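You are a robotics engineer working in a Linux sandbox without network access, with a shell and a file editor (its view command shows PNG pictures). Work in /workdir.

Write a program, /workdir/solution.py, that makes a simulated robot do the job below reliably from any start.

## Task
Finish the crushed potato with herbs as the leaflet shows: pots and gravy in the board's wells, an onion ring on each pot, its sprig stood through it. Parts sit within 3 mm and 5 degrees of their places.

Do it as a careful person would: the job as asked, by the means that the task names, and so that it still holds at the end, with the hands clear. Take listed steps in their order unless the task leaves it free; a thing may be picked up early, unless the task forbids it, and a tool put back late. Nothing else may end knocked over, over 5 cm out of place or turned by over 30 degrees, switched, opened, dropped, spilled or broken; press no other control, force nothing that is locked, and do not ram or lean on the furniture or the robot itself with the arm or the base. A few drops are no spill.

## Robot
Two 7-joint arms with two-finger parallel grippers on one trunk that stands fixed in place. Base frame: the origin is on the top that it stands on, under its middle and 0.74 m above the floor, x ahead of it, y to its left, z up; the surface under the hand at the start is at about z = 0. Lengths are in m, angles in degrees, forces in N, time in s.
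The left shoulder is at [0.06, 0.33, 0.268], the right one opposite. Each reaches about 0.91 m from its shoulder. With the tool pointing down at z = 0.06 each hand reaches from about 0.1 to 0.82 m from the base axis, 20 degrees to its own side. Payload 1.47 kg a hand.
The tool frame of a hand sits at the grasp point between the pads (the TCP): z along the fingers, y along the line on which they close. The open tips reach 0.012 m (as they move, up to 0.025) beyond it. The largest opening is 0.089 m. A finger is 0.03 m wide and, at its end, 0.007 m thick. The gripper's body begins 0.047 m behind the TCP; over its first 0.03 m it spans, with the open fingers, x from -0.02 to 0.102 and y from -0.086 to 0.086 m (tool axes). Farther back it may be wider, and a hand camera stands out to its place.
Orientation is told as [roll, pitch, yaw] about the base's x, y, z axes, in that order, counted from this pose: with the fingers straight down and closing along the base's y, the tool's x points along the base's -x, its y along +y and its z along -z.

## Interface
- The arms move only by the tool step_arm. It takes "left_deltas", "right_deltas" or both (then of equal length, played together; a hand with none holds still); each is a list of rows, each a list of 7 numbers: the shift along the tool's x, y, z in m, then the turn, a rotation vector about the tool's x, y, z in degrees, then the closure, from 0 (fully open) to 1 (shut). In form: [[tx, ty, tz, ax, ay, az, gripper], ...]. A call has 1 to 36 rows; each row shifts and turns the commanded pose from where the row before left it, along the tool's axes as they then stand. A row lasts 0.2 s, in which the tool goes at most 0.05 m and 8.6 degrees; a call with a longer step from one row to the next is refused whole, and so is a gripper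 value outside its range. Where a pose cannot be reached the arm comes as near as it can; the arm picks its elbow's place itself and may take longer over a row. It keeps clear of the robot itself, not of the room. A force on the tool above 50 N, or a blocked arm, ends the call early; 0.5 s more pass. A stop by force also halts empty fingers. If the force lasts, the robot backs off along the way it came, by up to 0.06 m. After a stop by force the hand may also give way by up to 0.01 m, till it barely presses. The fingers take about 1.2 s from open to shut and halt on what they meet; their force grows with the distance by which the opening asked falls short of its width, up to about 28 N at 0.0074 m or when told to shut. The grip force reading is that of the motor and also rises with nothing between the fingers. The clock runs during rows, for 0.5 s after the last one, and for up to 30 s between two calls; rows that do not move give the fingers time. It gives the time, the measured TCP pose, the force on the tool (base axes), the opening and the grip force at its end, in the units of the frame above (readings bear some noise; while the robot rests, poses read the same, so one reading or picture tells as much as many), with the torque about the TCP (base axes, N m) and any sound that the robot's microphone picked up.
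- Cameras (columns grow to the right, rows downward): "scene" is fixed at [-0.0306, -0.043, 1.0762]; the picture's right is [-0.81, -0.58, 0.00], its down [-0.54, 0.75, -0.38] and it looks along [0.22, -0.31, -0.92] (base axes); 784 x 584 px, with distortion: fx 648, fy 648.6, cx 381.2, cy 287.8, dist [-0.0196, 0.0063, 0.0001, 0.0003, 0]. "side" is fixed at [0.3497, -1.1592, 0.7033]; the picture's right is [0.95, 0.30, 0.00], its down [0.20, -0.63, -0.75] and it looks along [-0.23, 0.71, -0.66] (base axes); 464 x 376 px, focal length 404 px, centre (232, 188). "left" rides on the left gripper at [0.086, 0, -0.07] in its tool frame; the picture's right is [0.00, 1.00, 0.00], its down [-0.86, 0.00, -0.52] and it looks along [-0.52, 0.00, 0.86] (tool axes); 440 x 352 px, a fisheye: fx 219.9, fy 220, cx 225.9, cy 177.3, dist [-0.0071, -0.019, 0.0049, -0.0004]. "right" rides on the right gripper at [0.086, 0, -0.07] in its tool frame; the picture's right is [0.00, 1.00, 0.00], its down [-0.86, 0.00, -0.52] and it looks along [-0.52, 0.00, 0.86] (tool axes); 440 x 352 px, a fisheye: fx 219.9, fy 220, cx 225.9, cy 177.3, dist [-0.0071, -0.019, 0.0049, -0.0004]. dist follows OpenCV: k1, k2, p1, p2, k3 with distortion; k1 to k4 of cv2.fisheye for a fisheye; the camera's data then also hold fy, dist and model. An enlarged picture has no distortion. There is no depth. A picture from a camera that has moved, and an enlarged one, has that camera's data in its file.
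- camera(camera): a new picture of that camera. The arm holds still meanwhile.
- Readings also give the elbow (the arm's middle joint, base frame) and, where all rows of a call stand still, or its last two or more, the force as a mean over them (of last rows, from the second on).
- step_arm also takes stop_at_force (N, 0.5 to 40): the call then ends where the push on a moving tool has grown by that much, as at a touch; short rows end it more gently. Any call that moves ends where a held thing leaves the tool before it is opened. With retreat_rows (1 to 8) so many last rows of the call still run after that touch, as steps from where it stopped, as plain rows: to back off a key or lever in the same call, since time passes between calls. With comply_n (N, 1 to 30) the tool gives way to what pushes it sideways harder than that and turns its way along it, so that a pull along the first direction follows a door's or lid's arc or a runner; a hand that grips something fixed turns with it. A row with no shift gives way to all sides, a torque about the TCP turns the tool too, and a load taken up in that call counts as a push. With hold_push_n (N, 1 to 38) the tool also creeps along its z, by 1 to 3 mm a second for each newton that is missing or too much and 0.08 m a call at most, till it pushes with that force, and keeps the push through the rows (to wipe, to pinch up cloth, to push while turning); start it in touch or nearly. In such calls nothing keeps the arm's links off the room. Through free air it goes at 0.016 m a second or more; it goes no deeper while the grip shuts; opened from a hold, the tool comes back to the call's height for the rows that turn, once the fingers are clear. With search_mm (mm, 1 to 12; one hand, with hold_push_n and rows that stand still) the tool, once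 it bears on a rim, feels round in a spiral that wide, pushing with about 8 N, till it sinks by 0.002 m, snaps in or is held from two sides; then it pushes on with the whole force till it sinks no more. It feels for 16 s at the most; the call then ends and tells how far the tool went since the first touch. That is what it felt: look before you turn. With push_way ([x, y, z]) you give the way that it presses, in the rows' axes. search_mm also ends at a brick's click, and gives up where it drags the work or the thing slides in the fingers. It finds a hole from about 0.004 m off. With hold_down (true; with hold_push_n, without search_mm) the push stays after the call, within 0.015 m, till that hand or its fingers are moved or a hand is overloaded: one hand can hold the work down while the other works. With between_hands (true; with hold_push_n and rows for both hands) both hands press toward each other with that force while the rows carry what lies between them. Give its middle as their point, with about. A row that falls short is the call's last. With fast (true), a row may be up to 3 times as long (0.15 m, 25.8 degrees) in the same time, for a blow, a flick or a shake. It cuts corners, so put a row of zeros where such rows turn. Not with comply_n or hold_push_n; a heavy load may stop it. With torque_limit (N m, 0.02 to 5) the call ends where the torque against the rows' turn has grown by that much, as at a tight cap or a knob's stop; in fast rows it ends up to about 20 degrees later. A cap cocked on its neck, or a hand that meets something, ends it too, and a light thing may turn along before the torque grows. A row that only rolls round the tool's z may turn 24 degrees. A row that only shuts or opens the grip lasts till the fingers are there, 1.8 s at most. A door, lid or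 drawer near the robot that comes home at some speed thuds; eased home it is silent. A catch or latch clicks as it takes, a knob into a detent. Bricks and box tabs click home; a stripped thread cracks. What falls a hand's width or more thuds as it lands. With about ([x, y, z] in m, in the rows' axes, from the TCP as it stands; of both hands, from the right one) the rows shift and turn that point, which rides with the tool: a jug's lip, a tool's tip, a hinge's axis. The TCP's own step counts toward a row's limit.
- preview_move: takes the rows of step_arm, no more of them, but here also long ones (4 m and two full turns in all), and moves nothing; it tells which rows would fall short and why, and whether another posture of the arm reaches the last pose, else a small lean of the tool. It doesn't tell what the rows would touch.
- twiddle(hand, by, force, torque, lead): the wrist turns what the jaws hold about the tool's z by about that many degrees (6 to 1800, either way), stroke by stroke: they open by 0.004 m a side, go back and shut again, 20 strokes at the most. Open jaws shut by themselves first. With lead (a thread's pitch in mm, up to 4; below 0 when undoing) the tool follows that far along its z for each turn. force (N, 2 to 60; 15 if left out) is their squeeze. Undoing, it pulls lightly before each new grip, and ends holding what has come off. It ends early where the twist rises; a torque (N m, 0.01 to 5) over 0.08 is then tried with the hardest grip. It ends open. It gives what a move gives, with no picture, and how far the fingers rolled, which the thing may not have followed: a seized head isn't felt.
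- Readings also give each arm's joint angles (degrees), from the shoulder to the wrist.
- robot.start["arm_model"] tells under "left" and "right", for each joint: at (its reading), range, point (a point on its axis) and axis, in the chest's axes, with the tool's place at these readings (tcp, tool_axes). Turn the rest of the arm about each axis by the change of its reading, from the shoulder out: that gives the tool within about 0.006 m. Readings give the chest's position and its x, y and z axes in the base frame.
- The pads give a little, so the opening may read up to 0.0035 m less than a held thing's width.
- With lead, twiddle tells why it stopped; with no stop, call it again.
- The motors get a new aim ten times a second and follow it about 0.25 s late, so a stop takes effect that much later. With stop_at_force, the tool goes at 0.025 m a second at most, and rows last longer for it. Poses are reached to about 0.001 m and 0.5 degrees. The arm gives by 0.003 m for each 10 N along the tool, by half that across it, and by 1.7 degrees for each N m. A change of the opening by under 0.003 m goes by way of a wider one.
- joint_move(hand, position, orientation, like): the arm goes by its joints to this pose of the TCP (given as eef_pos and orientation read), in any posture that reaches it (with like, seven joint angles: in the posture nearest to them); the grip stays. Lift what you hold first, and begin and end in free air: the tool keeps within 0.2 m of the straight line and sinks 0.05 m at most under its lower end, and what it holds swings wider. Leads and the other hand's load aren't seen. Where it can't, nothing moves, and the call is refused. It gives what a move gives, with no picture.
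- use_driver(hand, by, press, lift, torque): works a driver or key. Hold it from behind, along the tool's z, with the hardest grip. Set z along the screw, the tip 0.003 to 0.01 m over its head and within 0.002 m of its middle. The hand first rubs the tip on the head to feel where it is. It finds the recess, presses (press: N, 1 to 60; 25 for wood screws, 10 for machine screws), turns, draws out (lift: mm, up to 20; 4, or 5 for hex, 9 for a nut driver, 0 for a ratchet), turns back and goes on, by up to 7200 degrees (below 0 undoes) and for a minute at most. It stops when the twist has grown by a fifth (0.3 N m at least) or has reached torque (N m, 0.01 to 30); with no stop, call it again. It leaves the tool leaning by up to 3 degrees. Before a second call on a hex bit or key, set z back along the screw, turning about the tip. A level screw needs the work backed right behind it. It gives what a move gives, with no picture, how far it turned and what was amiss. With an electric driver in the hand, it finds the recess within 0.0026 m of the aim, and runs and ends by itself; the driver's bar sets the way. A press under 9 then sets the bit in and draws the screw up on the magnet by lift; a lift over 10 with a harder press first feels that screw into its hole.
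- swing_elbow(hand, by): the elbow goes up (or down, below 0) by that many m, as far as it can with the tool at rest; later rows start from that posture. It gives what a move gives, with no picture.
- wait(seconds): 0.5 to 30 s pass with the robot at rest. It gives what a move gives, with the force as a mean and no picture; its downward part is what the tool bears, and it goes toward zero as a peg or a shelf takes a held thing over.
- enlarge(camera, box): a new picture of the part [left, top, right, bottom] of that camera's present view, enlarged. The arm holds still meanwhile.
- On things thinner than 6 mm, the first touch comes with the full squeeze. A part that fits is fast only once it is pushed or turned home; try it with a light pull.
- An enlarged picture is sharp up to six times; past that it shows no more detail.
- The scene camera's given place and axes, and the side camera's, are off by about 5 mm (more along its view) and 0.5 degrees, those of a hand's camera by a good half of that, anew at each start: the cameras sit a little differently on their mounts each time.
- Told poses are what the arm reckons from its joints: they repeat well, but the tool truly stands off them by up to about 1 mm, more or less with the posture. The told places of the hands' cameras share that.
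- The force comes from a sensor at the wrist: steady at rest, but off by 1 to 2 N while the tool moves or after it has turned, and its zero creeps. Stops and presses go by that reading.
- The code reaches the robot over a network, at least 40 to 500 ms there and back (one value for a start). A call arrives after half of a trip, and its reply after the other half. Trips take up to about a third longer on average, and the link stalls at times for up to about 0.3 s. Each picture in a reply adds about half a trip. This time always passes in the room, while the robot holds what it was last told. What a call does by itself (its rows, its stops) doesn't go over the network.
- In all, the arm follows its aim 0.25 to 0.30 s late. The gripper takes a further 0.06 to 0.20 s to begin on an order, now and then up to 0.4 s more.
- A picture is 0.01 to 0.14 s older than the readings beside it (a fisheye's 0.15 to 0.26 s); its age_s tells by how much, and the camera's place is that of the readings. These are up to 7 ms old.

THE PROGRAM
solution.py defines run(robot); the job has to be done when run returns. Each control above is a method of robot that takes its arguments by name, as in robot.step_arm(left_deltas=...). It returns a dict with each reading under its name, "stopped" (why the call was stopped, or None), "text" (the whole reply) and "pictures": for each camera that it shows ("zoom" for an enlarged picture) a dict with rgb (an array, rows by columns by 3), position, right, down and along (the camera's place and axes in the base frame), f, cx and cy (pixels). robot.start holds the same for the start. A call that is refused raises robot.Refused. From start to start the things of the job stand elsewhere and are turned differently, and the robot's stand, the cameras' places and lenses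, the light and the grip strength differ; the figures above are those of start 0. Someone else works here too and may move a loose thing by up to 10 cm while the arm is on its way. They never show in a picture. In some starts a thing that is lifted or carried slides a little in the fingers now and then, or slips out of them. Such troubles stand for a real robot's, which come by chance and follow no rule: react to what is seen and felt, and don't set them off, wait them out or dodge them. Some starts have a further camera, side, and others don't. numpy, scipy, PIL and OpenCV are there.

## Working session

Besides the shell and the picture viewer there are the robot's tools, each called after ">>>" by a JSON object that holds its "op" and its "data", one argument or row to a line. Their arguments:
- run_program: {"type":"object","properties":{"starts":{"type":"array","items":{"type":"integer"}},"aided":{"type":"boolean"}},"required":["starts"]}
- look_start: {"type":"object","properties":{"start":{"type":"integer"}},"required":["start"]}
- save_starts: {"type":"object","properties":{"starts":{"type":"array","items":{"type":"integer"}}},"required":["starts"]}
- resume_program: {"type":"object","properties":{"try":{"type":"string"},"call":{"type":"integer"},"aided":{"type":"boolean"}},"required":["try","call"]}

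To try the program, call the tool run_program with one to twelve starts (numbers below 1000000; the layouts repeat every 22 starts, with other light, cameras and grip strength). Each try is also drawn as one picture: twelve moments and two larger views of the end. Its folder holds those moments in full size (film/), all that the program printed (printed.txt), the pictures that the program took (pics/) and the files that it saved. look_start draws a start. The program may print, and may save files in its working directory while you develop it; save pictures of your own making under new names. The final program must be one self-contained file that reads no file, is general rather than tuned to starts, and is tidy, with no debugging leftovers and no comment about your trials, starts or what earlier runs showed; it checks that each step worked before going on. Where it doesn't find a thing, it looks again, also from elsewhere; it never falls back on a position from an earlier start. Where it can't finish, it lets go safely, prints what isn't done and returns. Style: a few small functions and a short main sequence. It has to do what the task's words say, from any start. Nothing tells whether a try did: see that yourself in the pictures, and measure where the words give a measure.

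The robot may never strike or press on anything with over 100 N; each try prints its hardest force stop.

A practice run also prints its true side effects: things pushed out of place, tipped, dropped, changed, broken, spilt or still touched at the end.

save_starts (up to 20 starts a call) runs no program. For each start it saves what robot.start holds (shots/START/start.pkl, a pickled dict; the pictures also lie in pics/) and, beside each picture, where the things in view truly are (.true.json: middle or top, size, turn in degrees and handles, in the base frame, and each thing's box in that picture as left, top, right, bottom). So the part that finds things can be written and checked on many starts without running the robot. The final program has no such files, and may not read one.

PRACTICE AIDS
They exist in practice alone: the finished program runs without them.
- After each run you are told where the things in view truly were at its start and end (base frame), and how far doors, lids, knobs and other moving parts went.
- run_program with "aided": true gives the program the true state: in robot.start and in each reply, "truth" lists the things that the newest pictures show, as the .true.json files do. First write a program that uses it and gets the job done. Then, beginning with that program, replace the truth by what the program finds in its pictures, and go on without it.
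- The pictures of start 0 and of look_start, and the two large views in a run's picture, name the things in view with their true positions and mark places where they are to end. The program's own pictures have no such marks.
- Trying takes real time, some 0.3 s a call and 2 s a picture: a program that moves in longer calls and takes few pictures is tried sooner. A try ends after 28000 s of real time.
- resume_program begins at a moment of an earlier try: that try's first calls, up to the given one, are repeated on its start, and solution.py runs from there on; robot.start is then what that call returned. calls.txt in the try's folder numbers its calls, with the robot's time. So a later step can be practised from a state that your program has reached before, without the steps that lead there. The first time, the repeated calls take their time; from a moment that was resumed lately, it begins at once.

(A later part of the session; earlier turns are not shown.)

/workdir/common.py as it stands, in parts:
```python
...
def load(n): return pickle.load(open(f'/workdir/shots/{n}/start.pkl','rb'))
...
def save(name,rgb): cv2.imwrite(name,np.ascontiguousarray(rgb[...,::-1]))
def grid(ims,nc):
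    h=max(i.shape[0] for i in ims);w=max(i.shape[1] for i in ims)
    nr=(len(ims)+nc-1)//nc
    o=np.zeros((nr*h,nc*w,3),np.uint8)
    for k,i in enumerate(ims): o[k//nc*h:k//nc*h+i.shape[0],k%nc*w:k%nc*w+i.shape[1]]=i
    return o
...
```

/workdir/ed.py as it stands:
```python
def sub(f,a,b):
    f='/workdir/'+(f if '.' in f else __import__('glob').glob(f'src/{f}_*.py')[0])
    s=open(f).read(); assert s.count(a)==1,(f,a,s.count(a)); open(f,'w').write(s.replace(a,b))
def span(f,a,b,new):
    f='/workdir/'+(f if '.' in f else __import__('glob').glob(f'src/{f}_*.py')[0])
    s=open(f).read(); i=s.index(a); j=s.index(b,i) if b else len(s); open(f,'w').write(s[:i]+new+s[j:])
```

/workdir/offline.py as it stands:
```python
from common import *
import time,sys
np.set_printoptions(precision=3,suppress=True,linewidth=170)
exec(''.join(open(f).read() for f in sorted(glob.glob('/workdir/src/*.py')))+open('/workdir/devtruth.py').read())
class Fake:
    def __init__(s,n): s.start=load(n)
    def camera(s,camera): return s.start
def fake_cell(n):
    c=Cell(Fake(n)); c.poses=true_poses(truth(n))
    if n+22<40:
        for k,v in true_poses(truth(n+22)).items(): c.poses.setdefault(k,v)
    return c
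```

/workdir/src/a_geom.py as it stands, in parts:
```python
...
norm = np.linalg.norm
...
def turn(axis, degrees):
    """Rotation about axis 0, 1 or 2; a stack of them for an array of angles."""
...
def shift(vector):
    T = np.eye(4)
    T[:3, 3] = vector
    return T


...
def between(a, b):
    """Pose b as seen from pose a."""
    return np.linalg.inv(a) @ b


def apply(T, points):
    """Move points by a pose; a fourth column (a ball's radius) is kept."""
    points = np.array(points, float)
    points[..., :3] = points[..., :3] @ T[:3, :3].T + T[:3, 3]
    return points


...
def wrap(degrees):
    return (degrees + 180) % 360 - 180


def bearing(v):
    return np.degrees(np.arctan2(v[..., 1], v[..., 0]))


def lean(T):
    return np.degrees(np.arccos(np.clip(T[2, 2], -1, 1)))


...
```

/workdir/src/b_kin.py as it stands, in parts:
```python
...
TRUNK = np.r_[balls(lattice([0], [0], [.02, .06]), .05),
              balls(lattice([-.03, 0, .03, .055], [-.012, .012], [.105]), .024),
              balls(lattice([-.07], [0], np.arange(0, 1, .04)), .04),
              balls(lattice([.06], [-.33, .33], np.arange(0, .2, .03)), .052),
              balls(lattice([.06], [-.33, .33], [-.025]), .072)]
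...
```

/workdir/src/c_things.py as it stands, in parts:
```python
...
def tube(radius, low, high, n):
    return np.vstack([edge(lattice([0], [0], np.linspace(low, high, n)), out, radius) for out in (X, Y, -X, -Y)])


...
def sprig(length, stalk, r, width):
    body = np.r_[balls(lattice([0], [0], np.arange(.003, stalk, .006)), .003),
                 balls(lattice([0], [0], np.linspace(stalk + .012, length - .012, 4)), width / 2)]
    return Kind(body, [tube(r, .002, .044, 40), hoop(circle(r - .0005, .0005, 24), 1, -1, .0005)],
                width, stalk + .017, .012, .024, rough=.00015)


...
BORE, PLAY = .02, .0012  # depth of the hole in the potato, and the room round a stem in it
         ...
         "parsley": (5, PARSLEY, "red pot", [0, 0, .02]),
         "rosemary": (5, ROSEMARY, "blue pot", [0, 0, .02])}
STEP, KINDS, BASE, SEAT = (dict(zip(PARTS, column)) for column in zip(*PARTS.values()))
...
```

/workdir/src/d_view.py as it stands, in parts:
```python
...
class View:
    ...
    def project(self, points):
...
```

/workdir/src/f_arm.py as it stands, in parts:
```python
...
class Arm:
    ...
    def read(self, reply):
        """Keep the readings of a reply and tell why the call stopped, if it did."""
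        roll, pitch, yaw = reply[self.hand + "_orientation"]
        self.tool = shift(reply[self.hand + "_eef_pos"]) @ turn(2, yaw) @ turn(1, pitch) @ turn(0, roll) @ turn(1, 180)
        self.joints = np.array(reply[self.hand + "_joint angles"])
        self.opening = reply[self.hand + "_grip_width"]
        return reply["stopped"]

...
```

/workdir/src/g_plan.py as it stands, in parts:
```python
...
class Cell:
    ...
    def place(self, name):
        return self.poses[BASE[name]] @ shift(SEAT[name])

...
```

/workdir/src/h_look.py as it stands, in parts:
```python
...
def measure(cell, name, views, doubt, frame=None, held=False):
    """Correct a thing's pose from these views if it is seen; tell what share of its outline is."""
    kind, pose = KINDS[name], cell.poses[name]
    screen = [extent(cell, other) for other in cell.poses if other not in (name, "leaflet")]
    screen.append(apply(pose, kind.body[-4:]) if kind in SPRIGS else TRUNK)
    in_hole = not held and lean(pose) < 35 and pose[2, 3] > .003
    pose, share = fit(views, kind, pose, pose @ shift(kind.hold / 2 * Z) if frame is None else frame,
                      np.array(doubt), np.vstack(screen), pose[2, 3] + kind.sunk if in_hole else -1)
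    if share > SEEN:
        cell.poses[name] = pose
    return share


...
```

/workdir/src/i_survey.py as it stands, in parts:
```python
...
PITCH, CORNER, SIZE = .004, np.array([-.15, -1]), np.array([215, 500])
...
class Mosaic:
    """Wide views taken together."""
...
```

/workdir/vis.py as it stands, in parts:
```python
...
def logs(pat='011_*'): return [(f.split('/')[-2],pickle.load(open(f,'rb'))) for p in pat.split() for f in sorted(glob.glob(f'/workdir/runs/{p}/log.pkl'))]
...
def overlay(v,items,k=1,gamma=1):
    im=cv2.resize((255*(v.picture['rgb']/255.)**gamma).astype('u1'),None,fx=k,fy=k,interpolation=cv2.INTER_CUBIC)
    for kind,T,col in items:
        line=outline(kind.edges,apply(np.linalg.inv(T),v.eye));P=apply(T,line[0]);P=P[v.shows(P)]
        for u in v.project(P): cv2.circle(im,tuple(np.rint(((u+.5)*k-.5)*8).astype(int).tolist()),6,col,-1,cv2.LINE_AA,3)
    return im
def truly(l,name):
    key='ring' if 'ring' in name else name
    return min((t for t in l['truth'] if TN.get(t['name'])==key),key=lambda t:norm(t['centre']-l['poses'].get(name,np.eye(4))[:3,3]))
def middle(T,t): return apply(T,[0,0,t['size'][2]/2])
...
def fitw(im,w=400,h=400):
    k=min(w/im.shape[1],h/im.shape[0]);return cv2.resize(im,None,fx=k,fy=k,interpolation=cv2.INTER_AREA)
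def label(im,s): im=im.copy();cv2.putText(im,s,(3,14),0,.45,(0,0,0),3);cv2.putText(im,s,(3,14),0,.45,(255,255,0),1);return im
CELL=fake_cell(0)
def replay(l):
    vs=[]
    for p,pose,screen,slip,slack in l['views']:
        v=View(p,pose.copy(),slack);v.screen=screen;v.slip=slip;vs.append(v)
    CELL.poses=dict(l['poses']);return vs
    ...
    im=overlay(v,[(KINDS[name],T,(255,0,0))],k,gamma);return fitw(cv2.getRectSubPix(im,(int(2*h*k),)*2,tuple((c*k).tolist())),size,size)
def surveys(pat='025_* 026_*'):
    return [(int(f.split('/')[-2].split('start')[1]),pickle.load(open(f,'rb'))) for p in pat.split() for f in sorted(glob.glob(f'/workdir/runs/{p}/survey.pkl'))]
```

View /workdir/o.png

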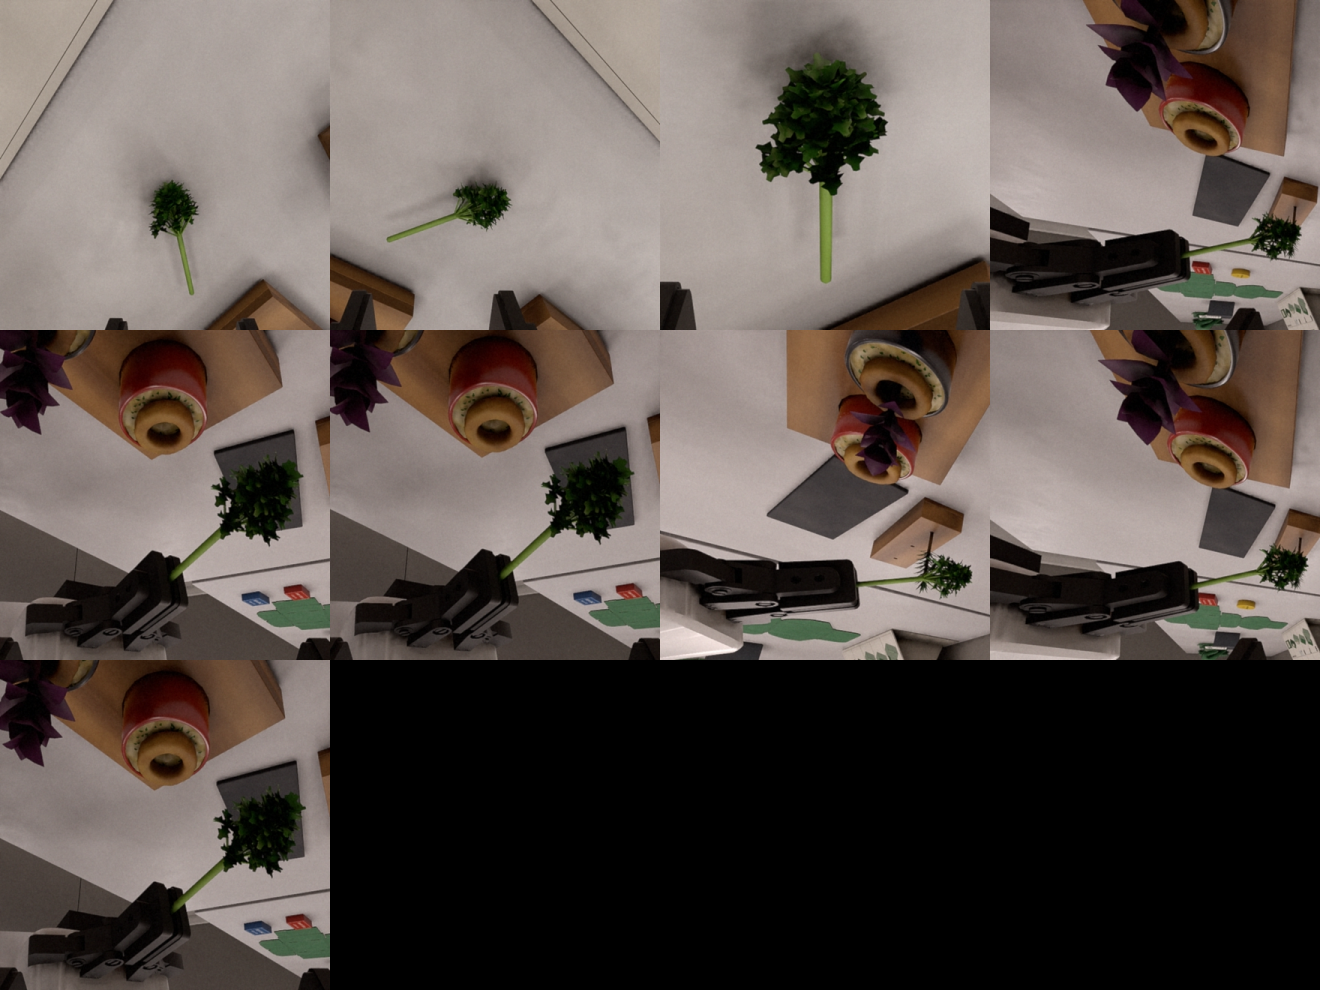

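```bash
cd /workdir && cat > t.py <<'EOF'
exec(open('vis.py').read())
ims=[]
for n,L in logs('027_*'):
  for i,l in enumerate(L):
    if l['name'] in('parsley','basil','rosemary') and l['args'][0][3]==1.5 and l['args'][0][0]==.0004 and not l['share']>.5:
        vs=replay(l);t=truly(l,l['name'])
        print(n,l['t'],l['name'],round(L[i-1]['share'],2),round(l['share'],2),t['tilt'],(1e3*(middle(CELL.place(l['name']),t)-t['centre'])).round(1))
        for v in vs: ims.append(label(fitw(overlay(v,[(KINDS[l['name']],l['after'],(255,0,0))],1,.7),300,300),f"{n[-2:]} {l['t']:.0f} {l['share']:.2f}"))
save('o.png',grid(ims[:24],6))
EOF
python t.py; grep -h 'posture differs' runs/*/printed.txt | head -30
```

```text
027_start66 1002.5 parsley 0.41 0.33 5 [ 2.2  2.1 -0.2]
027_start67 638.3 parsley 0.42 0.38 7 [-1.6  3.2 -0.3]
027_start67 712.8 parsley 0.59 0.5 7 [-2.5  3.6  1.1]
027_start69 799.4 parsley 0.55 0.45 2 [-0.4  2.7 -0.1]
027_start69 894.1 parsley 0.49 0.47 2 [-0.3  2.2 -0. ]
027_start69 980.4 rosemary 0.47 0.4 2 [-3.2 -0.5 -0.2]
027_start69 1248.3 rosemary 0.41 0.39 2 [-1.8 -0.1  0.2]
027_start69 1331.8 rosemary 0.36 0.39 2 [-2.6  0.2 -0.2]
027_start69 1410.1 rosemary 0.33 0.33 2 [-2.5  0.1 -0.3]
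027_start69 1484.9 rosemary 0.34 0.36 2 [-2.2  0.5 -0.2]
027_start69 1563.8 rosemary 0.39 0.41 2 [-2.5  0.1 -0.2]
027_start69 1706.9 rosemary 0.34 0.34 2 [-2.2  0.1  0.2]
027_start69 1847.7 rosemary 0.38 0.47 2 [-2.6  0.1  0.1]
  posture differs [ 26.   1.  30. 135.  -1.  44.  -3.] [  6.   2.  50. 135.  -2.  44.  -2.]
  posture differs [-42.  -0.   4. 106.   1.  72.  -8.] [-20.  -1. -19. 106.   1.  72.  -8.]
  posture differs [ 27.  -2.  26. 129.   1.  53.  72.] [ 45.  -2.   8. 128.   0.  53.  73.]
  posture differs [ 94. -19. -23. 162.  -2.  -9.  -9.] [ 91. -19. -24. 162. -19.  -9.   4.]
  posture differs [ 16.  -0.   7. 118.  -1.  62. -45.] [ 31.  -0.  -9. 118.  -1.  62. -44.]
  posture differs [  1.  -3.  15. 116.   7.  80.  21.] [ 16.  -3.   0. 116.   7.  80.  21.]
  posture differs [-20. -91.  19. 139.  50. 125. 111.] [ 17. -78.  21. 143.  37.  99. 135.]
  posture differs [-18. -99.  22. 148.  53. 123. 111.] [ 11. -87.  25. 151.  44. 102. 129.]
  posture differs [-20.   0.  -3. 104.  -0.  66.   2.] [ 16.   4. -10. 103.  -1.  58.   2.]
  posture differs [ 15.   0.  -6. 104. -11.  67.  22.] [ -5.   0.  14. 104. -11.  67.  23.]
  posture differs [-24.   1.   2.  99.   2.  69. -18.] [ -8.   1. -14.  99.   3.  69. -19.]
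  posture differs [ 16.   1.  -7. 104.  -8.  67.  21.] [ -7.   1.  16. 103.  -9.  68.  22.]
  posture differs [-26.  -1.  11. 113.  22.  65. -62.] [ -0.  -2. -15. 113.  22.  65. -61.]
  posture differs [ 15.   1.  -6. 103. -11.  68.  23.] [ -7.   1.  17. 103. -12.  67.  23.]
  posture differs [-26.  -1.  11. 113.  22.  65. -61.] [ -0.  -2. -14. 114.  22.  64. -61.]
  posture differs [-30.   1.   2. 105.  -0.  79.  -8.] [-51.   2.  23. 105.  -1.  79.  -8.]
  posture differs [-26.  -2.  11. 114.  22.  65. -61.] [ -0.  -2. -14. 114.  22.  65. -61.]
  posture differs [-30.   1.   2. 105.  -0.  79.  -8.] [-51.   2.  23. 105.  -1.  79.  -8.]
  posture differs [-27.  -2.  12. 114.  22.  65. -61.] [ -2.  -2. -13. 114.  22.  65. -61.]
  posture differs [ -3.   2.  14. 106.  19.  61. -57.] [-19.   2.  30. 106.  18.  60. -57.]
  posture differs [ -3.   2.  13. 106.  19.  61. -57.] [-19.   2.  29. 107.  18.  60. -57.]
  posture differs [-27.   1.   3.  96.  -1.  83. -68.] [-11.   1. -13.  96.  -0.  83. -69.]
  posture differs [-60.  -1.   3. 104.  10.  79. -27.] [-42.  -2. -14. 104.  10.  80. -26.]
  posture differs [ 63. -88.   3. 141. -25.  96.  -6.] [ -11.  -60.   -1.  123. -161.  -80.  110.]
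  posture differs [ 25. -91.   7. 145.  20.  99.  62.] [ 71. -54.   6. 128. 175. -78. -78.]
  posture differs [ 39. -19.   1. 151.  -1.  67.  -3.] [-26. -39.   2. 168.   5.  70.   7.]
```

View /workdir/o.png

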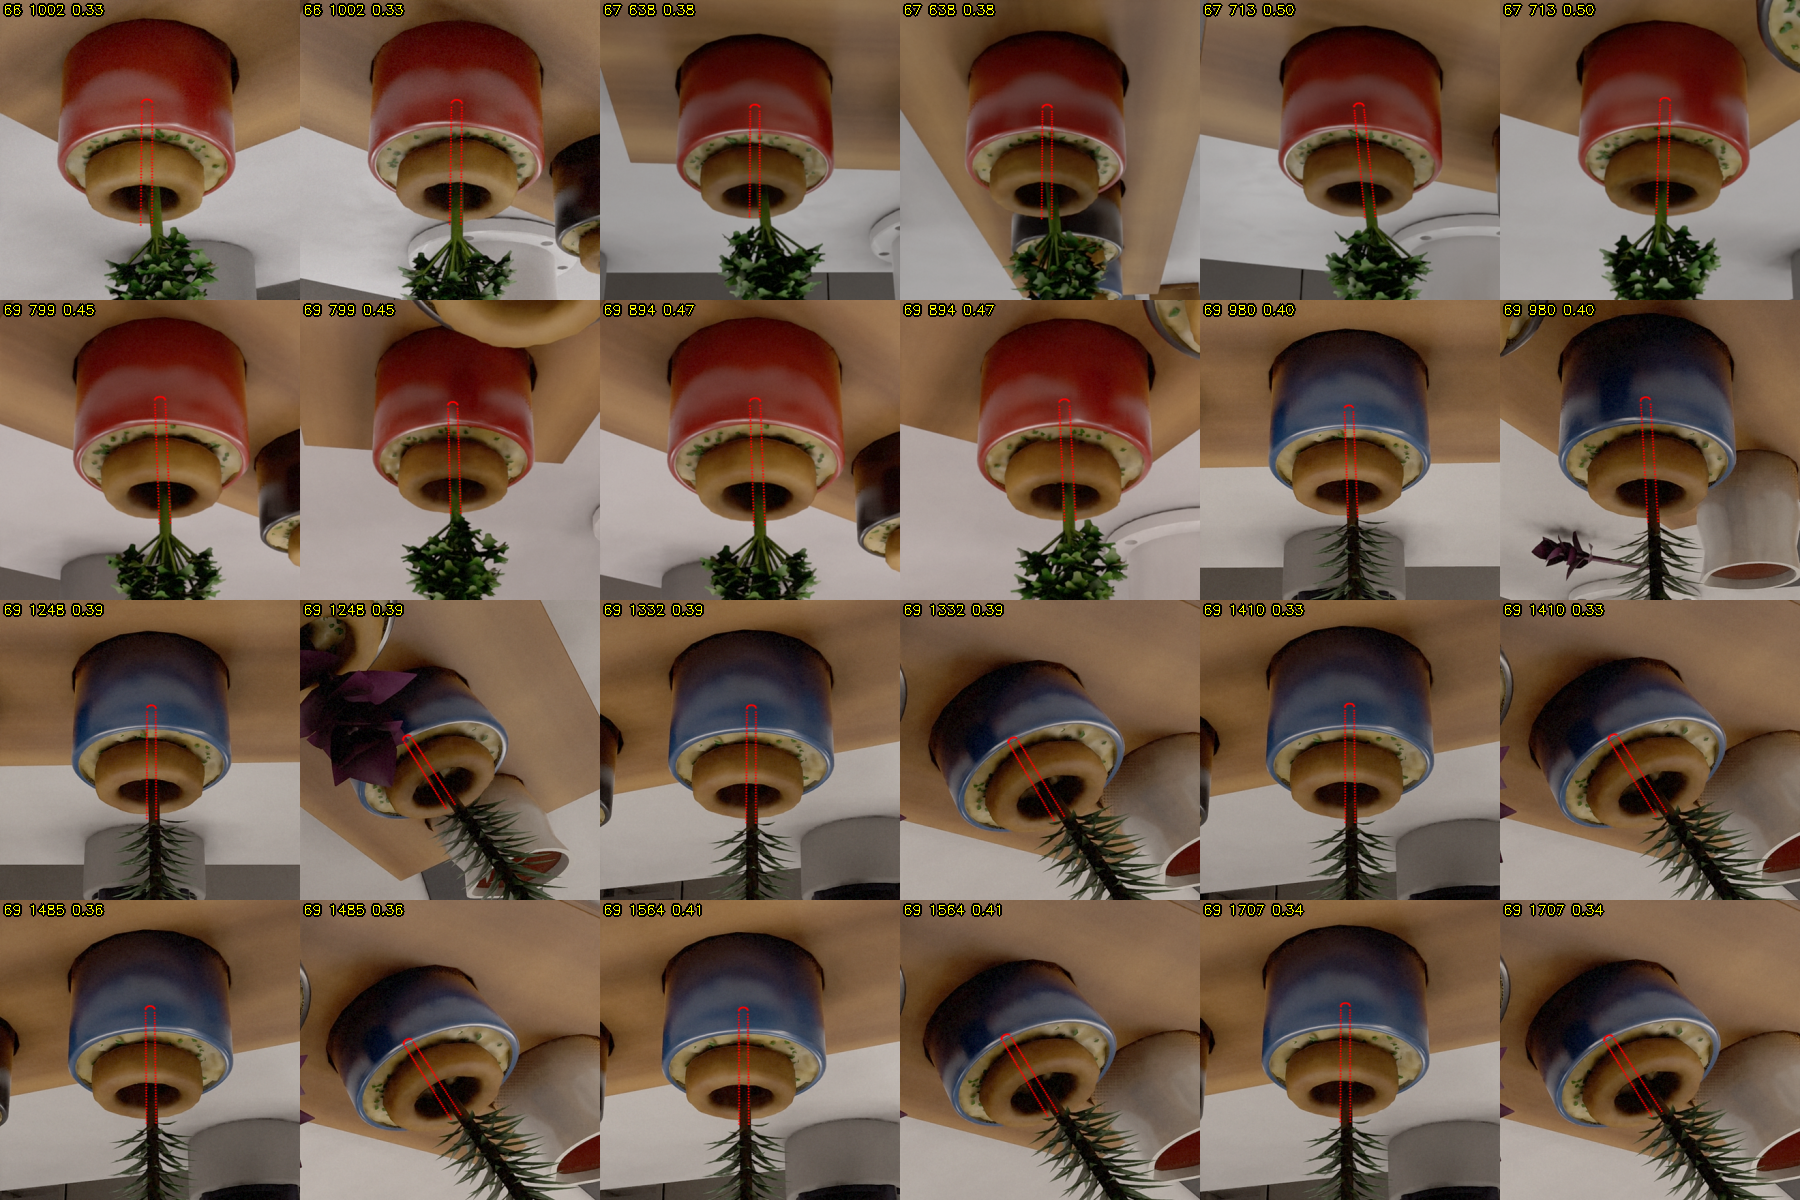

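```bash
cd /workdir && python - <<'EOF'
from ed import *
sub('h',"kind.body[-4:]) if kind in SPRIGS else TRUNK","kind.body[-2:]) if kind in SPRIGS else TRUNK")
sub('c',"tube(r, .002, .044, 40)","tube(r, .002, .046, 80)")
sub('c',"width, stalk + .017, .012, .024, rough","width, stalk + .017, .012, .034, rough")
EOF
cat > t.py <<'EOF'
exec(open('vis.py').read())
R=[]
for n,L in logs('022_* 023_* 024_* 027_*'):
  for i,l in enumerate(L):
    if l['name'] in('parsley','basil','rosemary') and l['args'][0][3]==4 and l['args'][0][0]==.0004:
        vs=replay(l);name=l['name'];t=truly(l,name);place=CELL.place(name)
        sh=[measure(CELL,name,vs,[.0004,.0004,.0002,tip,tip,.01],place@shift(BORE/2*Z)) for tip in (4,1.5)]
        e=between(place,CELL.poses[name]);o=norm(apply(e,.04*Z)[:2]);d=np.subtract(t['centre'],truly(l,BASE[name])['centre'])[:2]
        R.append((t['tilt'],name[:3],n[-2:],int(l['t']),round(1e3*o,2),round(lean(e),1),round(sh[1],2),round(1e3*norm(d),1)))
for k in sorted({r[0] for r in R}): print(k,' | '.join(' '.join(map(str,r[1:])) for r in sorted(R) if r[0]==k))
EOF
python t.py
```

```text
2 bas 66 748 1.42 2.3 0.76 1.0 | bas 66 1399 1.78 3.0 0.86 1.0 | bas 67 946 1.82 3.1 0.89 2.0 | bas 67 1015 1.8 3.1 0.88 2.0 | bas 68 604 1.85 3.0 0.9 2.2 | bas 68 848 1.66 2.7 0.88 2.2 | bas 69 1195 1.7 3.0 0.75 2.0 | bas 69 1914 1.89 3.1 0.84 2.0 | par 66 1328 1.63 3.3 0.7 2.2 | par 66 1406 1.7 3.4 0.7 2.2 | par 68 710 1.8 3.5 0.64 2.0 | par 68 855 1.51 3.2 0.89 2.0 | par 69 799 1.87 3.8 0.74 2.0 | par 69 894 1.71 3.4 0.7 2.0 | par 69 1921 1.64 3.3 0.76 2.0 | par 70 871 1.74 3.5 0.63 2.2 | par 70 951 1.76 3.3 0.7 2.2 | ros 66 1195 1.94 3.3 0.72 2.2 | ros 66 1412 1.85 3.3 0.8 2.2 | ros 68 770 1.58 2.9 0.81 2.8 | ros 68 801 1.73 3.2 0.8 2.8 | ros 69 980 1.59 3.0 0.59 2.2 |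 ros 69 1076 1.71 3.2 0.61 2.2 | ros 69 1248 1.63 3.0 0.5 2.2 | ros 69 1331 1.51 3.0 0.47 2.2 | ros 69 1410 0.0 0.0 0.39 2.2 | ros 69 1484 1.86 3.3 0.51 2.2 | ros 69 1563 0.0 0.0 0.43 2.2 | ros 69 1652 1.62 3.1 0.62 2.2 | ros 69 1706 1.55 3.0 0.47 2.2 | ros 69 1794 1.57 3.0 0.57 2.2 | ros 69 1847 1.49 3.0 0.51 2.2 | ros 70 557 1.69 3.0 0.82 2.8 | ros 70 960 1.67 2.8 0.82 2.8
3 bas 71 738 2.24 4.0 0.74 2.0 | par 67 774 2.13 3.8 0.83 2.8 | ros 67 862 1.96 3.4 0.8 2.0 | ros 67 1032 2.02 3.8 0.93 2.0
4 bas 70 726 2.08 3.9 0.91 2.2 | bas 70 946 2.29 4.1 0.98 2.2 | par 67 1023 2.1 3.8 0.66 2.8
5 par 66 1002 2.68 5.2 0.78 2.8 | par 66 1271 2.7 5.2 0.8 2.8 | par 69 736 2.98 5.9 0.76 3.6
7 bas 66 625 3.18 5.9 0.78 4.0 | bas 66 682 3.46 6.5 0.78 4.1 | par 66 931 3.07 5.7 0.73 4.1 | par 67 638 3.3 6.5 0.65 4.2 | par 67 712 3.83 7.4 0.72 4.2 | ros 66 1137 3.78 7.1 0.6 4.5
```

```bash
cd /workdir && python - <<'EOF'
from ed import *
sub('c',".012, .034, rough",".012, .037, rough")
EOF
sed -i "s/022_\* 023_\* 024_\* //; s/r\[1:\]/r[4:7]/" t.py; python t.py; sed -n '72,131p' runs/027_start66/printed.txt | grep -v -E 'choose_move|put ' | sed -E "s/np.float64|np\.|[(),']//g" | cut -c1-150
```

```text
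2 1.42 2.4 0.84 | 1.78 3.1 0.93 | 1.82 3.2 0.92 | 1.8 3.2 0.94 | 1.85 3.2 0.94 | 1.66 2.9 0.93 | 1.7 3.0 0.88 | 1.89 3.2 0.91 | 1.63 3.1 0.76 | 1.69 3.2 0.79 | 1.8 3.3 0.7 | 1.52 2.9 0.94 | 1.86 3.5 0.83 | 1.71 3.3 0.82 | 1.64 3.1 0.85 | 1.76 3.3 0.66 | 1.76 3.4 0.81 | 1.93 3.5 0.7 | 1.83 3.4 0.79 | 1.58 2.9 0.9 | 1.71 3.2 0.9 | 1.6 3.0 0.69 | 1.67 3.1 0.67 | 1.63 3.1 0.63 | 1.53 2.9 0.46 | 1.55 3.1 0.49 | 1.51 2.9 0.66 | 1.51 3.0 0.52 | 1.62 3.1 0.66 | 1.55 3.0 0.67 | 1.57 3.0 0.7 | 1.51 2.9 0.57 | 1.69 3.1 0.99 | 1.66 3.0 0.91
3 2.24 4.0 0.86 | 2.12 4.0 0.89 | 1.95 3.5 0.91 | 2.02 3.8 0.95
4 2.08 3.9 0.97 | 2.29 4.2 0.98 | 2.09 3.8 0.74
5 2.69 5.1 0.88 | 2.7 5.1 0.88 | 2.99 5.7 0.77
7 3.18 5.9 0.86 | 3.47 6.4 0.78 | 3.07 5.7 0.88 | 3.4 6.2 0.63 | 3.84 7.1 0.71 | 3.79 7.0 0.71
  557 inspect right basil at [ 0.448 -0.615  0.015] lean 90 | err [ 0.5  0.1 -0.8] tilt 90.0 share 0.99 cpu 3
  573 pick basil 0.0333 cpu 1
  595 sight_in_hand True_ at [ 0.235 -0.243  0.108] lean 1 | err [ 0.2  0.  -0.6] tilt 0.0 share 0.66 cpu 5
  603 lower True -0.4 cpu 0
  625 inspect right basil seat [-0.5  0.5  0.1] lean 5.6 yaw 0.1 | err [ 0.   0.1 -0.1] tilt 7.0 share 0.68 cpu 3
  641 pick basil 0.0326 cpu 0
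  656 sight_in_hand True_ at [ 0.233 -0.245  0.109] lean 1 | err [-0.7 -0.1  1. ] tilt 1.0 share 0.65 cpu 4
  665 lower True 1.0 cpu 0
  683 inspect right basil seat [-0.9  0.6  0.1] lean 6.4 yaw 0.2 | err [ 0.9 -0.1 -0.1] tilt 7.0 share 0.78 cpu 2
  698 pick basil 0.032 cpu 0
  723 sight_in_hand True_ at [ 0.231 -0.246  0.108] lean 1 | err [0.1 0.5 0.4] tilt 1.0 share 0.69 cpu 5
  731 lower True 0.4 cpu 0
  749 inspect right basil seat [ 0.2 -1.   0. ] lean 0.4 yaw 0.0 | err [-0.4 -0.5  0. ] tilt 2.0 share 0.67 cpu 2
  770 inspect left parsley at [ 0.329 -0.384  0.014] lean 90 | err [ 1.  -2.5 -3.2] tilt 90.0 share 0.99 cpu 4
  826 pick parsley 0.0346 cpu 2
  834 lower True -3.3 cpu 0
  845 inspect right parsley at [ 0.411 -0.31   0.017] lean 90 | err [-0.2  0.2 -0.4] tilt 90.0 share 0.99 cpu 3
  878 pick parsley 0.0349 cpu 2
  posture differs [ 63. -88.   3. 141. -25.  96.  -6.] [ -11.  -60.   -1.  123. -161.  -80.  110.]
REFUSED joint_move it found no way there; nothing moved {hand: right position: array[0.239 0.016 0.542] orientation: array[ 88.624   0.889 -37.946] li
REFUSED joint_move it found no way there; nothing moved {hand: right position: array[0.239 0.016 0.542] orientation: array[ 88.624   0.889 -37.946] li
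REFUSED joint_move it found no way there; nothing moved {hand: right position: array[0.239 0.016 0.542] orientation: array[ 88.624   0.889 -37.946] li
  907 sight_in_hand True_ at [ 0.231 -0.155  0.106] lean 1 | err [-0.3 -0.1 -0.1] tilt 0.0 share 1.00 cpu 5
  914 lower True -0.1 cpu 0
  931 inspect left parsley seat [-0.   0.1  0. ] lean 3.8 yaw 0.0 | err [ 0.6  0.7 -0.3] tilt 7.0 share 0.55 cpu 3
  960 pick parsley 0.0336 cpu 1
  977 sight_in_hand True_ at [ 0.235 -0.156  0.106] lean 2 | err [ 0.8  0.2 -1. ] tilt 3.0 share 0.64 cpu 4
  985 lower True -0.3 cpu 0
 1002   !! inspect it does not stand in its pot
Setback: it does not stand in its pot
 1046 find_all [] cpu 18
 1075 inspect right rosemary at [ 0.293 -0.53   0.006] lean 1 | err [ 0.8 -0.1 -0.5] tilt 1.0 share 1.00 cpu 1
 1090 pick rosemary 0.023 cpu 1
 1109 sight_in_hand True_ at [ 0.235 -0.336  0.108] lean 2 | err [-0.4  0.4  0.2] tilt 1.0 share 0.97 cpu 3
 1116 lower True 0.5 cpu 0
 1137 inspect right rosemary seat [-1.2 -0.6  0.2] lean 7.3 yaw -0.2 | err [0.1 0.  0.3] tilt 7.0 share 0.62 cpu 3
 1152 pick rosemary 0.0224 cpu 1
 1169 sight_in_hand True_ at [ 0.234 -0.332  0.108] lean 1 | err [0.1 0.1 0.1] tilt 0.0 share 0.84 cpu 4
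 1177 lower True 0.3 cpu 0
 1195 inspect right rosemary seat [0.2 0.4 0. ] lean 2.0 yaw -0.0 | err [-0.3  0.4 -0.4] tilt 2.0 share 0.68 cpu 3
```

```bash
cd /workdir && cat > lean.py <<'EOF'
exec(open('vis.py').read())
for n,L in logs(sys.argv[1]):
  last=None
  for i,l in enumerate(L):
    if KINDS[l['name']] not in SPRIGS: continue
    if l['tag']=='sight_in_hand': last=l
    if l['args'][0][3]==4 and l['args'][0][0]==.0004 and last and last['name']==l['name']:
        vs=replay(l);name=l['name'];t=truly(l,name);place=CELL.place(name)
        sh=[measure(CELL,name,vs,[.0004,.0004,.0002,tip,tip,.01],place@shift(BORE/2*Z)) for tip in (4,1.5)]
        k=np.argmin([norm(T[:3,3]-last['after'][:3,3]) for T in last['tools']]);tool=last['tools'][k]
        F=turn(2,bearing(tool[:,1]))[:3,:3].T
        t0=truly(last,name);b0=truly(last,BASE[name]);b1=truly(l,BASE[name])
        err=(middle(last['after'],t0)-t0['centre'])-(middle(last['poses'][BASE[name]],b0)-b0['centre'])
        print(n[-2:],int(l['t']),'LR'[k],name[:3],'tilt',t['tilt'],'dir %4d'%wrap(bearing(CELL.poses[name][:,2])-bearing(tool[:,1])),'pitch %d'%np.degrees(np.arctan2(tool[2,0],-tool[2,2])),'inhand',np.degrees(F@last['after'][:3,2])[:2].round(1),'relerr',(1e3*F@err).round(1),'potmove',(1e3*F@np.subtract(b1['centre'],b0['centre']))[:2].round(1))
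        last=None
EOF
python lean.py '027_*'
```

```text
66 625 R bas tilt 7 dir   60 pitch -74 inhand [ 0.4 -0.8] relerr [-0.4 -0.5 -0. ] potmove [0. 0.]
66 682 R bas tilt 7 dir   87 pitch -20 inhand [-0.1 -0.6] relerr [-0.2 -1.4  1.5] potmove [ 1.  -0.3]
66 748 R bas tilt 2 dir    2 pitch -20 inhand [1.4 0.1] relerr [-0.3  0.5  1. ] potmove [0. 0.]
66 931 L par tilt 7 dir  -87 pitch -44 inhand [-0.3  1.1] relerr [0.2 0.4 0.7] potmove [0. 1.]
66 1002 R par tilt 5 dir  -73 pitch -9 inhand [-1.5 -0.2] relerr [ 0.1  0.8 -0.3] potmove [-1.4 -0.3]
66 1137 R ros tilt 7 dir   22 pitch -20 inhand [-1.3 -0.9] relerr [ 0.  -1.   0.7] potmove [0. 0.]
66 1195 R ros tilt 2 dir   17 pitch -20 inhand [-0.1 -0.8] relerr [-0.  -0.2  0.5] potmove [-0.  -1.4]
66 1328 R par tilt 2 dir    1 pitch -9 inhand [0.7 0.1] relerr [0.1 0.1 0.1] potmove [-1.4 -0.4]
67 638 R par tilt 7 dir  -72 pitch 60 inhand [-0.4  0.6] relerr [0.3 0.  2.7] potmove [-2.2 -0.5]
67 774 L par tilt 3 dir   17 pitch 0 inhand [-0.8 -1.4] relerr [ 0.7 -0.5  1.5] potmove [-0.9  0.4]
67 862 R ros tilt 3 dir   -3 pitch -9 inhand [0.1 0.5] relerr [-0.   0.  -0.1] potmove [-0.1  1. ]
67 946 R bas tilt 2 dir    8 pitch -67 inhand [-0.7 -0.4] relerr [ 1.  -0.3  0.8] potmove [-1.  -0.1]
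68 604 L bas tilt 2 dir   -7 pitch -67 inhand [0.1 0.3] relerr [-0.4  0.2  0.8] potmove [-0.9 -0.5]
68 710 R par tilt 2 dir    1 pitch 52 inhand [ 0.5 -0.2] relerr [0.3 0.3 1.2] potmove [-1. -0.]
68 770 R ros tilt 2 dir  -18 pitch 0 inhand [0.9 0.7] relerr [ 0.1  0.4 -0.3] potmove [-0.9 -0.5]
69 736 L par tilt 5 dir   80 pitch -67 inhand [0.3 0.2] relerr [-0.5  0.2  1.5] potmove [-1.8 -0.9]
69 799 L par tilt 2 dir   15 pitch -9 inhand [0.  0.5] relerr [ 0.4 -1.8  0.3] potmove [0.4 1.4]
69 980 R ros tilt 2 dir    2 pitch 0 inhand [0.  0.2] relerr [-0.3  0.3  0.2] potmove [-0.5  0.9]
69 1195 L bas tilt 2 dir  -14 pitch -67 inhand [-0.3  0.3] relerr [-0.1 -0.8  0.2] potmove [-1.  1.]
70 557 L ros tilt 2 dir   -4 pitch 0 inhand [-0.5  0.3] relerr [-0.4 -0.1  0.5] potmove [-0.2 -1.4]
70 726 L bas tilt 4 dir   34 pitch -45 inhand [-0.1 -6.3] relerr [-0.8 -0.8  1.2] potmove [-1.3 -0.5]
70 871 R par tilt 2 dir   17 pitch -37 inhand [-0.7  0.3] relerr [-0.8 -0.   1.2] potmove [-0.5  1.3]
71 738 R bas tilt 3 dir    0 pitch -59 inhand [ 0.5 -3.8] relerr [-0.4 -0.1 -0.5] potmove [0. 0.]
```

```bash
cd /workdir && cat > t.py <<'EOF'
exec(open('vis.py').read())
ims=[]
for n,L in logs('027_*'):
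  for i,l in enumerate(L):
    if not l['share']>.5 and not (l['args'][0][0]==.0004) and not (n[-2:]=='71' and l['t']>790):
        vs=replay(l);t=truly(l,l['name'])
        print(n,l['t'],l['tag'],l['name'],round(l['share'],2),t['tilt'],t['yaw'],round(bearing(l['poses'][l['name']][:,0])),(1e3*(middle(l['poses'][l['name']],t)-t['centre'])).round(1))
        if l['share']==l['share']:
          for v in vs[:1]: ims.append(label(fitw(overlay(v,[(KINDS[l['name']],l['after'],(255,0,0))],1,.7),300,300),f"{n[-2:]} {l['t']:.0f} {l['share']:.2f}"))
save('o.png',grid(ims[:24],6))
EOF
python t.py; sed -n '33,41p;76,80p' runs/027_start68/printed.txt | sed -E "s/np.float64|np\.|[(),']//g" | cut -c1-150
```

```text
027_start66 277.9 sight_in_hand gravy 0.32 0 -79.0 -90 [-0.3 -1.5 -0.1]
027_start66 631.2 recheck basil nan 7 -59.0 45 [ 0.   0.1 -0.1]
027_start66 656.5 sight_in_hand black pot 0.5 0 -126.0 45 [ 0.7 -0.  -0.5]
027_start66 688.5 recheck basil nan 7 -45.0 45 [ 0.9 -0.1 -0.1]
027_start66 949.7 recheck parsley nan 7 -90.0 -89 [ 0.6  0.7 -0.3]
027_start66 1109.0 sight_in_hand blue pot 0.37 0 -150.0 -90 [ 0.6  0.4 -0.5]
027_start66 1203.7 gauge parsley 0.43 5 -76.0 61 [ 6.   1.5 24.3]
027_start66 1203.7 gauge parsley 0.34 5 -76.0 61 [ 6.   1.5 24.3]
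027_start66 1277.5 recheck parsley nan 5 -76.0 -90 [ 1.   0.1 -0. ]
027_start67 728.8 recheck parsley nan 7 179.0 -94 [-0.5  0.7  0.9]
027_start68 140.8 recheck black pot 0.0 0 -60.0 -131 [-91.9  34.9  -0.5]
027_start68 662.4 sight_in_hand red pot 0.47 0 99.0 -91 [-0.7  0.2 -1.2]
027_start69 743.2 recheck parsley nan 5 -100.0 47 [-1.1  0.2 -0.3]
027_start69 770.3 sight_in_hand red pot 0.42 0 8.0 47 [ 0.3 -0.4 -0.7]
027_start71 230.4 gauge gravy 0.0 0 -70.0 -84 [-247.8  209.4   -0.5]
027_start71 230.4 gauge gravy 0.0 0 -70.0 -84 [-247.8  209.4   -0.5]
027_start71 301.7 gauge gravy 0.12 0 -70.0 36 [-104.1 -126.6   29.5]
027_start71 301.7 gauge gravy 0.09 0 -70.0 36 [-104.1 -126.6   29.5]
027_start71 378.1 gauge gravy 0.1 0 -70.0 -168 [-101.5 -229.9   29.5]
027_start71 378.1 gauge gravy 0.13 0 -70.0 -168 [-101.5 -229.9   29.5]
027_start71 777.4 sight_in_hand red pot nan 0 -54.0 100 [0.6 0.1 0.7]
  321 inspect right gravy at [0.148 0.084 0.   ] lean 0 | err [-0.4 -0.3 -0.5] tilt 0.0 share 0.88 cpu 4
  321 choose_move gravy right 0.8 True cpu 2
  336 pick gravy 0.0448 cpu 1
  339 sight_in_hand True_ at [ 0.258 -0.132  0.088] lean 0 | err [-0.2 -0.4 -0.4] tilt 0.0 share 0.82 cpu 1
  344 lower False 8.5 cpu 0
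  364 sight_in_hand True_ at [ 0.257 -0.132  0.088] lean 1 | err [-0.7 -0.9 -0.3] tilt 0.0 share 0.66 cpu 8
  370 lower True -0.6 cpu 0
  373 put  cpu 9
  383 inspect right gravy seat [ 0.1  0.6 -0.2] lean 0.3 yaw -0.3 | err [-0.7 -0.5 -0.5] tilt 0.0 share 0.98 cpu 3
  621 choose_move parsley right 5.1 True cpu 1
  638 pick parsley 0.035 cpu 1
  662 sight_in_hand True_ at [0.264 0.132 0.107] lean 0 | err [-0.  -0.4  1.7] tilt 0.0 share 0.92 cpu 5
  668 lower False 21.8 cpu 0
  posture differs [ 25. -91.   7. 145.  20.  99.  62.] [ 71. -54.   6. 128. 175. -78. -78.]
```

View /workdir/o.png

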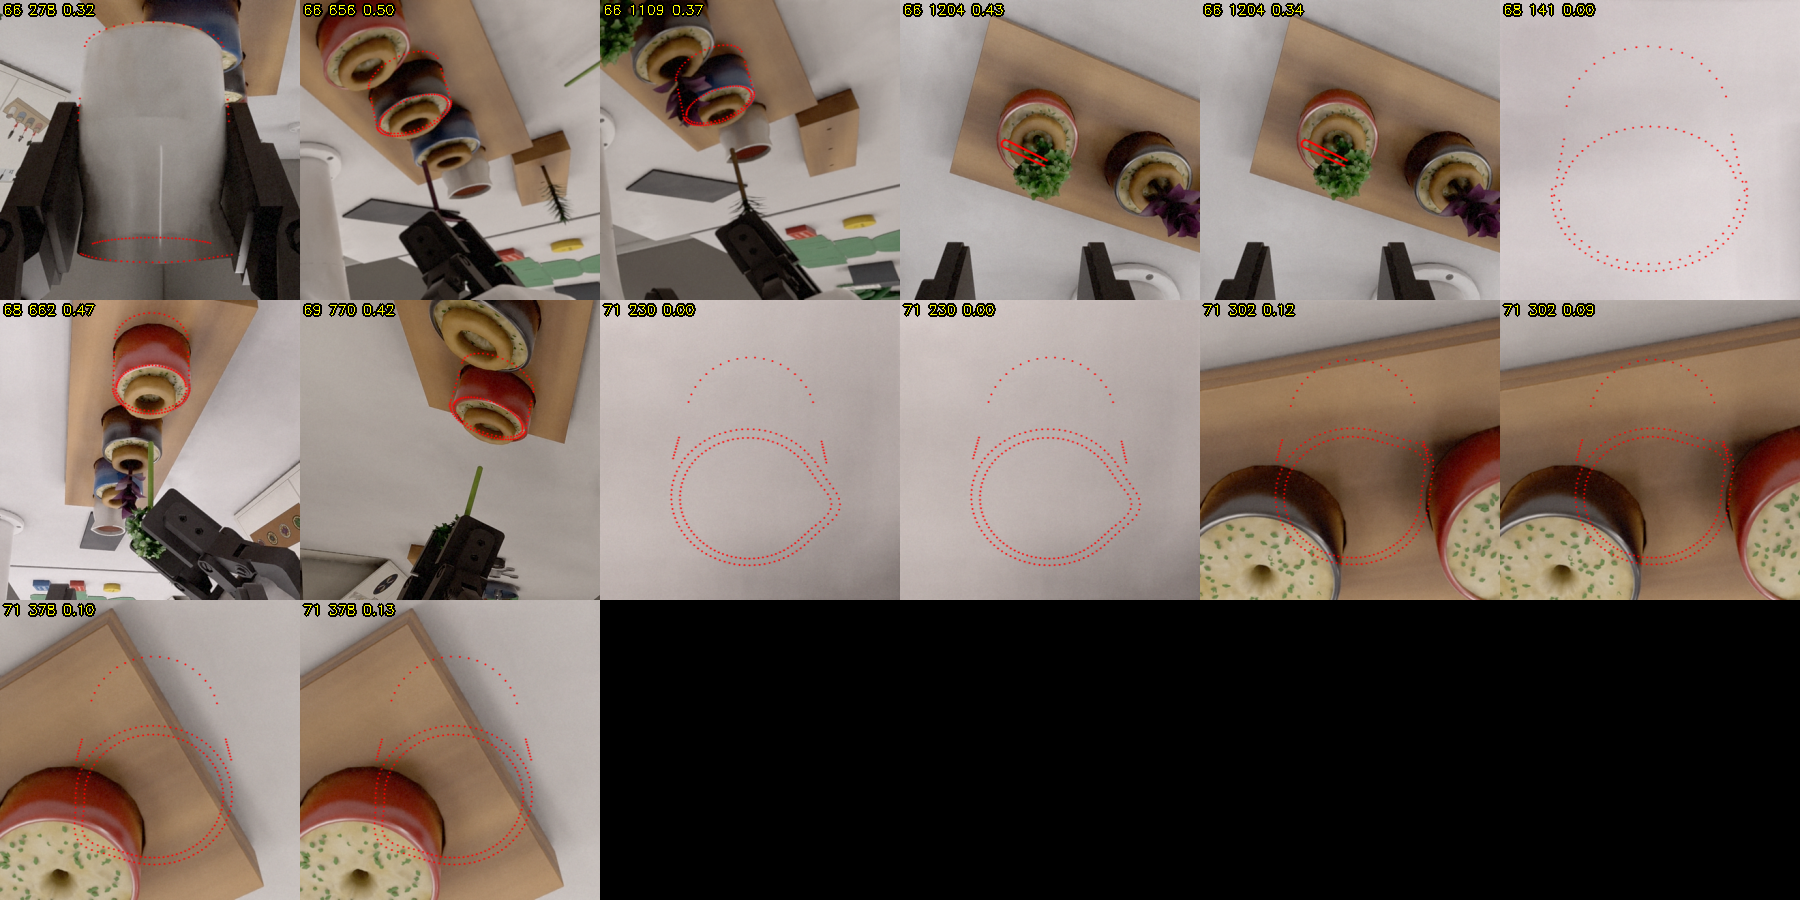

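```bash
cd /workdir && python - <<'EOF'
from ed import *
span('vis.py',"def surveys(",None,'''def surveys(pat='025_* 026_* 027_*'):
    out=[]
    for p in pat.split():
        for f in sorted(glob.glob(f'/workdir/runs/{p}/survey*.pkl')):
            S=pickle.load(open(f,'rb'));n=f.split('/')[-2].split('start')[1]
            out+=[(f'{n}.{i}',s) for i,s in enumerate(S)] if type(S) is list else [(n,S)]
    return out
''')
EOF
cat > t.py <<'EOF'
exec(open('vis.py').read())
rows=[]
for n,l in surveys():
  if n in('71.0','71.1','49','57','59'):
    vs=replay(l);t=truly(l,'gravy');p=np.array([[*t['centre'][:2],.058]]);M=Mosaic(vs);ims=[];ms=[]
    i,j=((p[0,:2]-CORNER)/PITCH+.5).astype(int)
    for k in np.argsort(-M.weights[:,i,j])[:6]:
        v=vs[k];u=tuple(v.project(p)[0].tolist())
        ims.append(label(cv2.resize(cv2.getRectSubPix(v.picture['rgb'],(50,50),u),(150,150)),f'{n} {M.weights[k,i,j]:.2f}'))
        ims.append(cv2.cvtColor(cv2.resize(cv2.getRectSubPix((255*M.maps[k]['gravy']).astype('u1'),(50,50),u),(150,150)),8))
    rows+=ims
save('o.png',grid(rows,12))
EOF
python t.py
```

```text
(no output)
```

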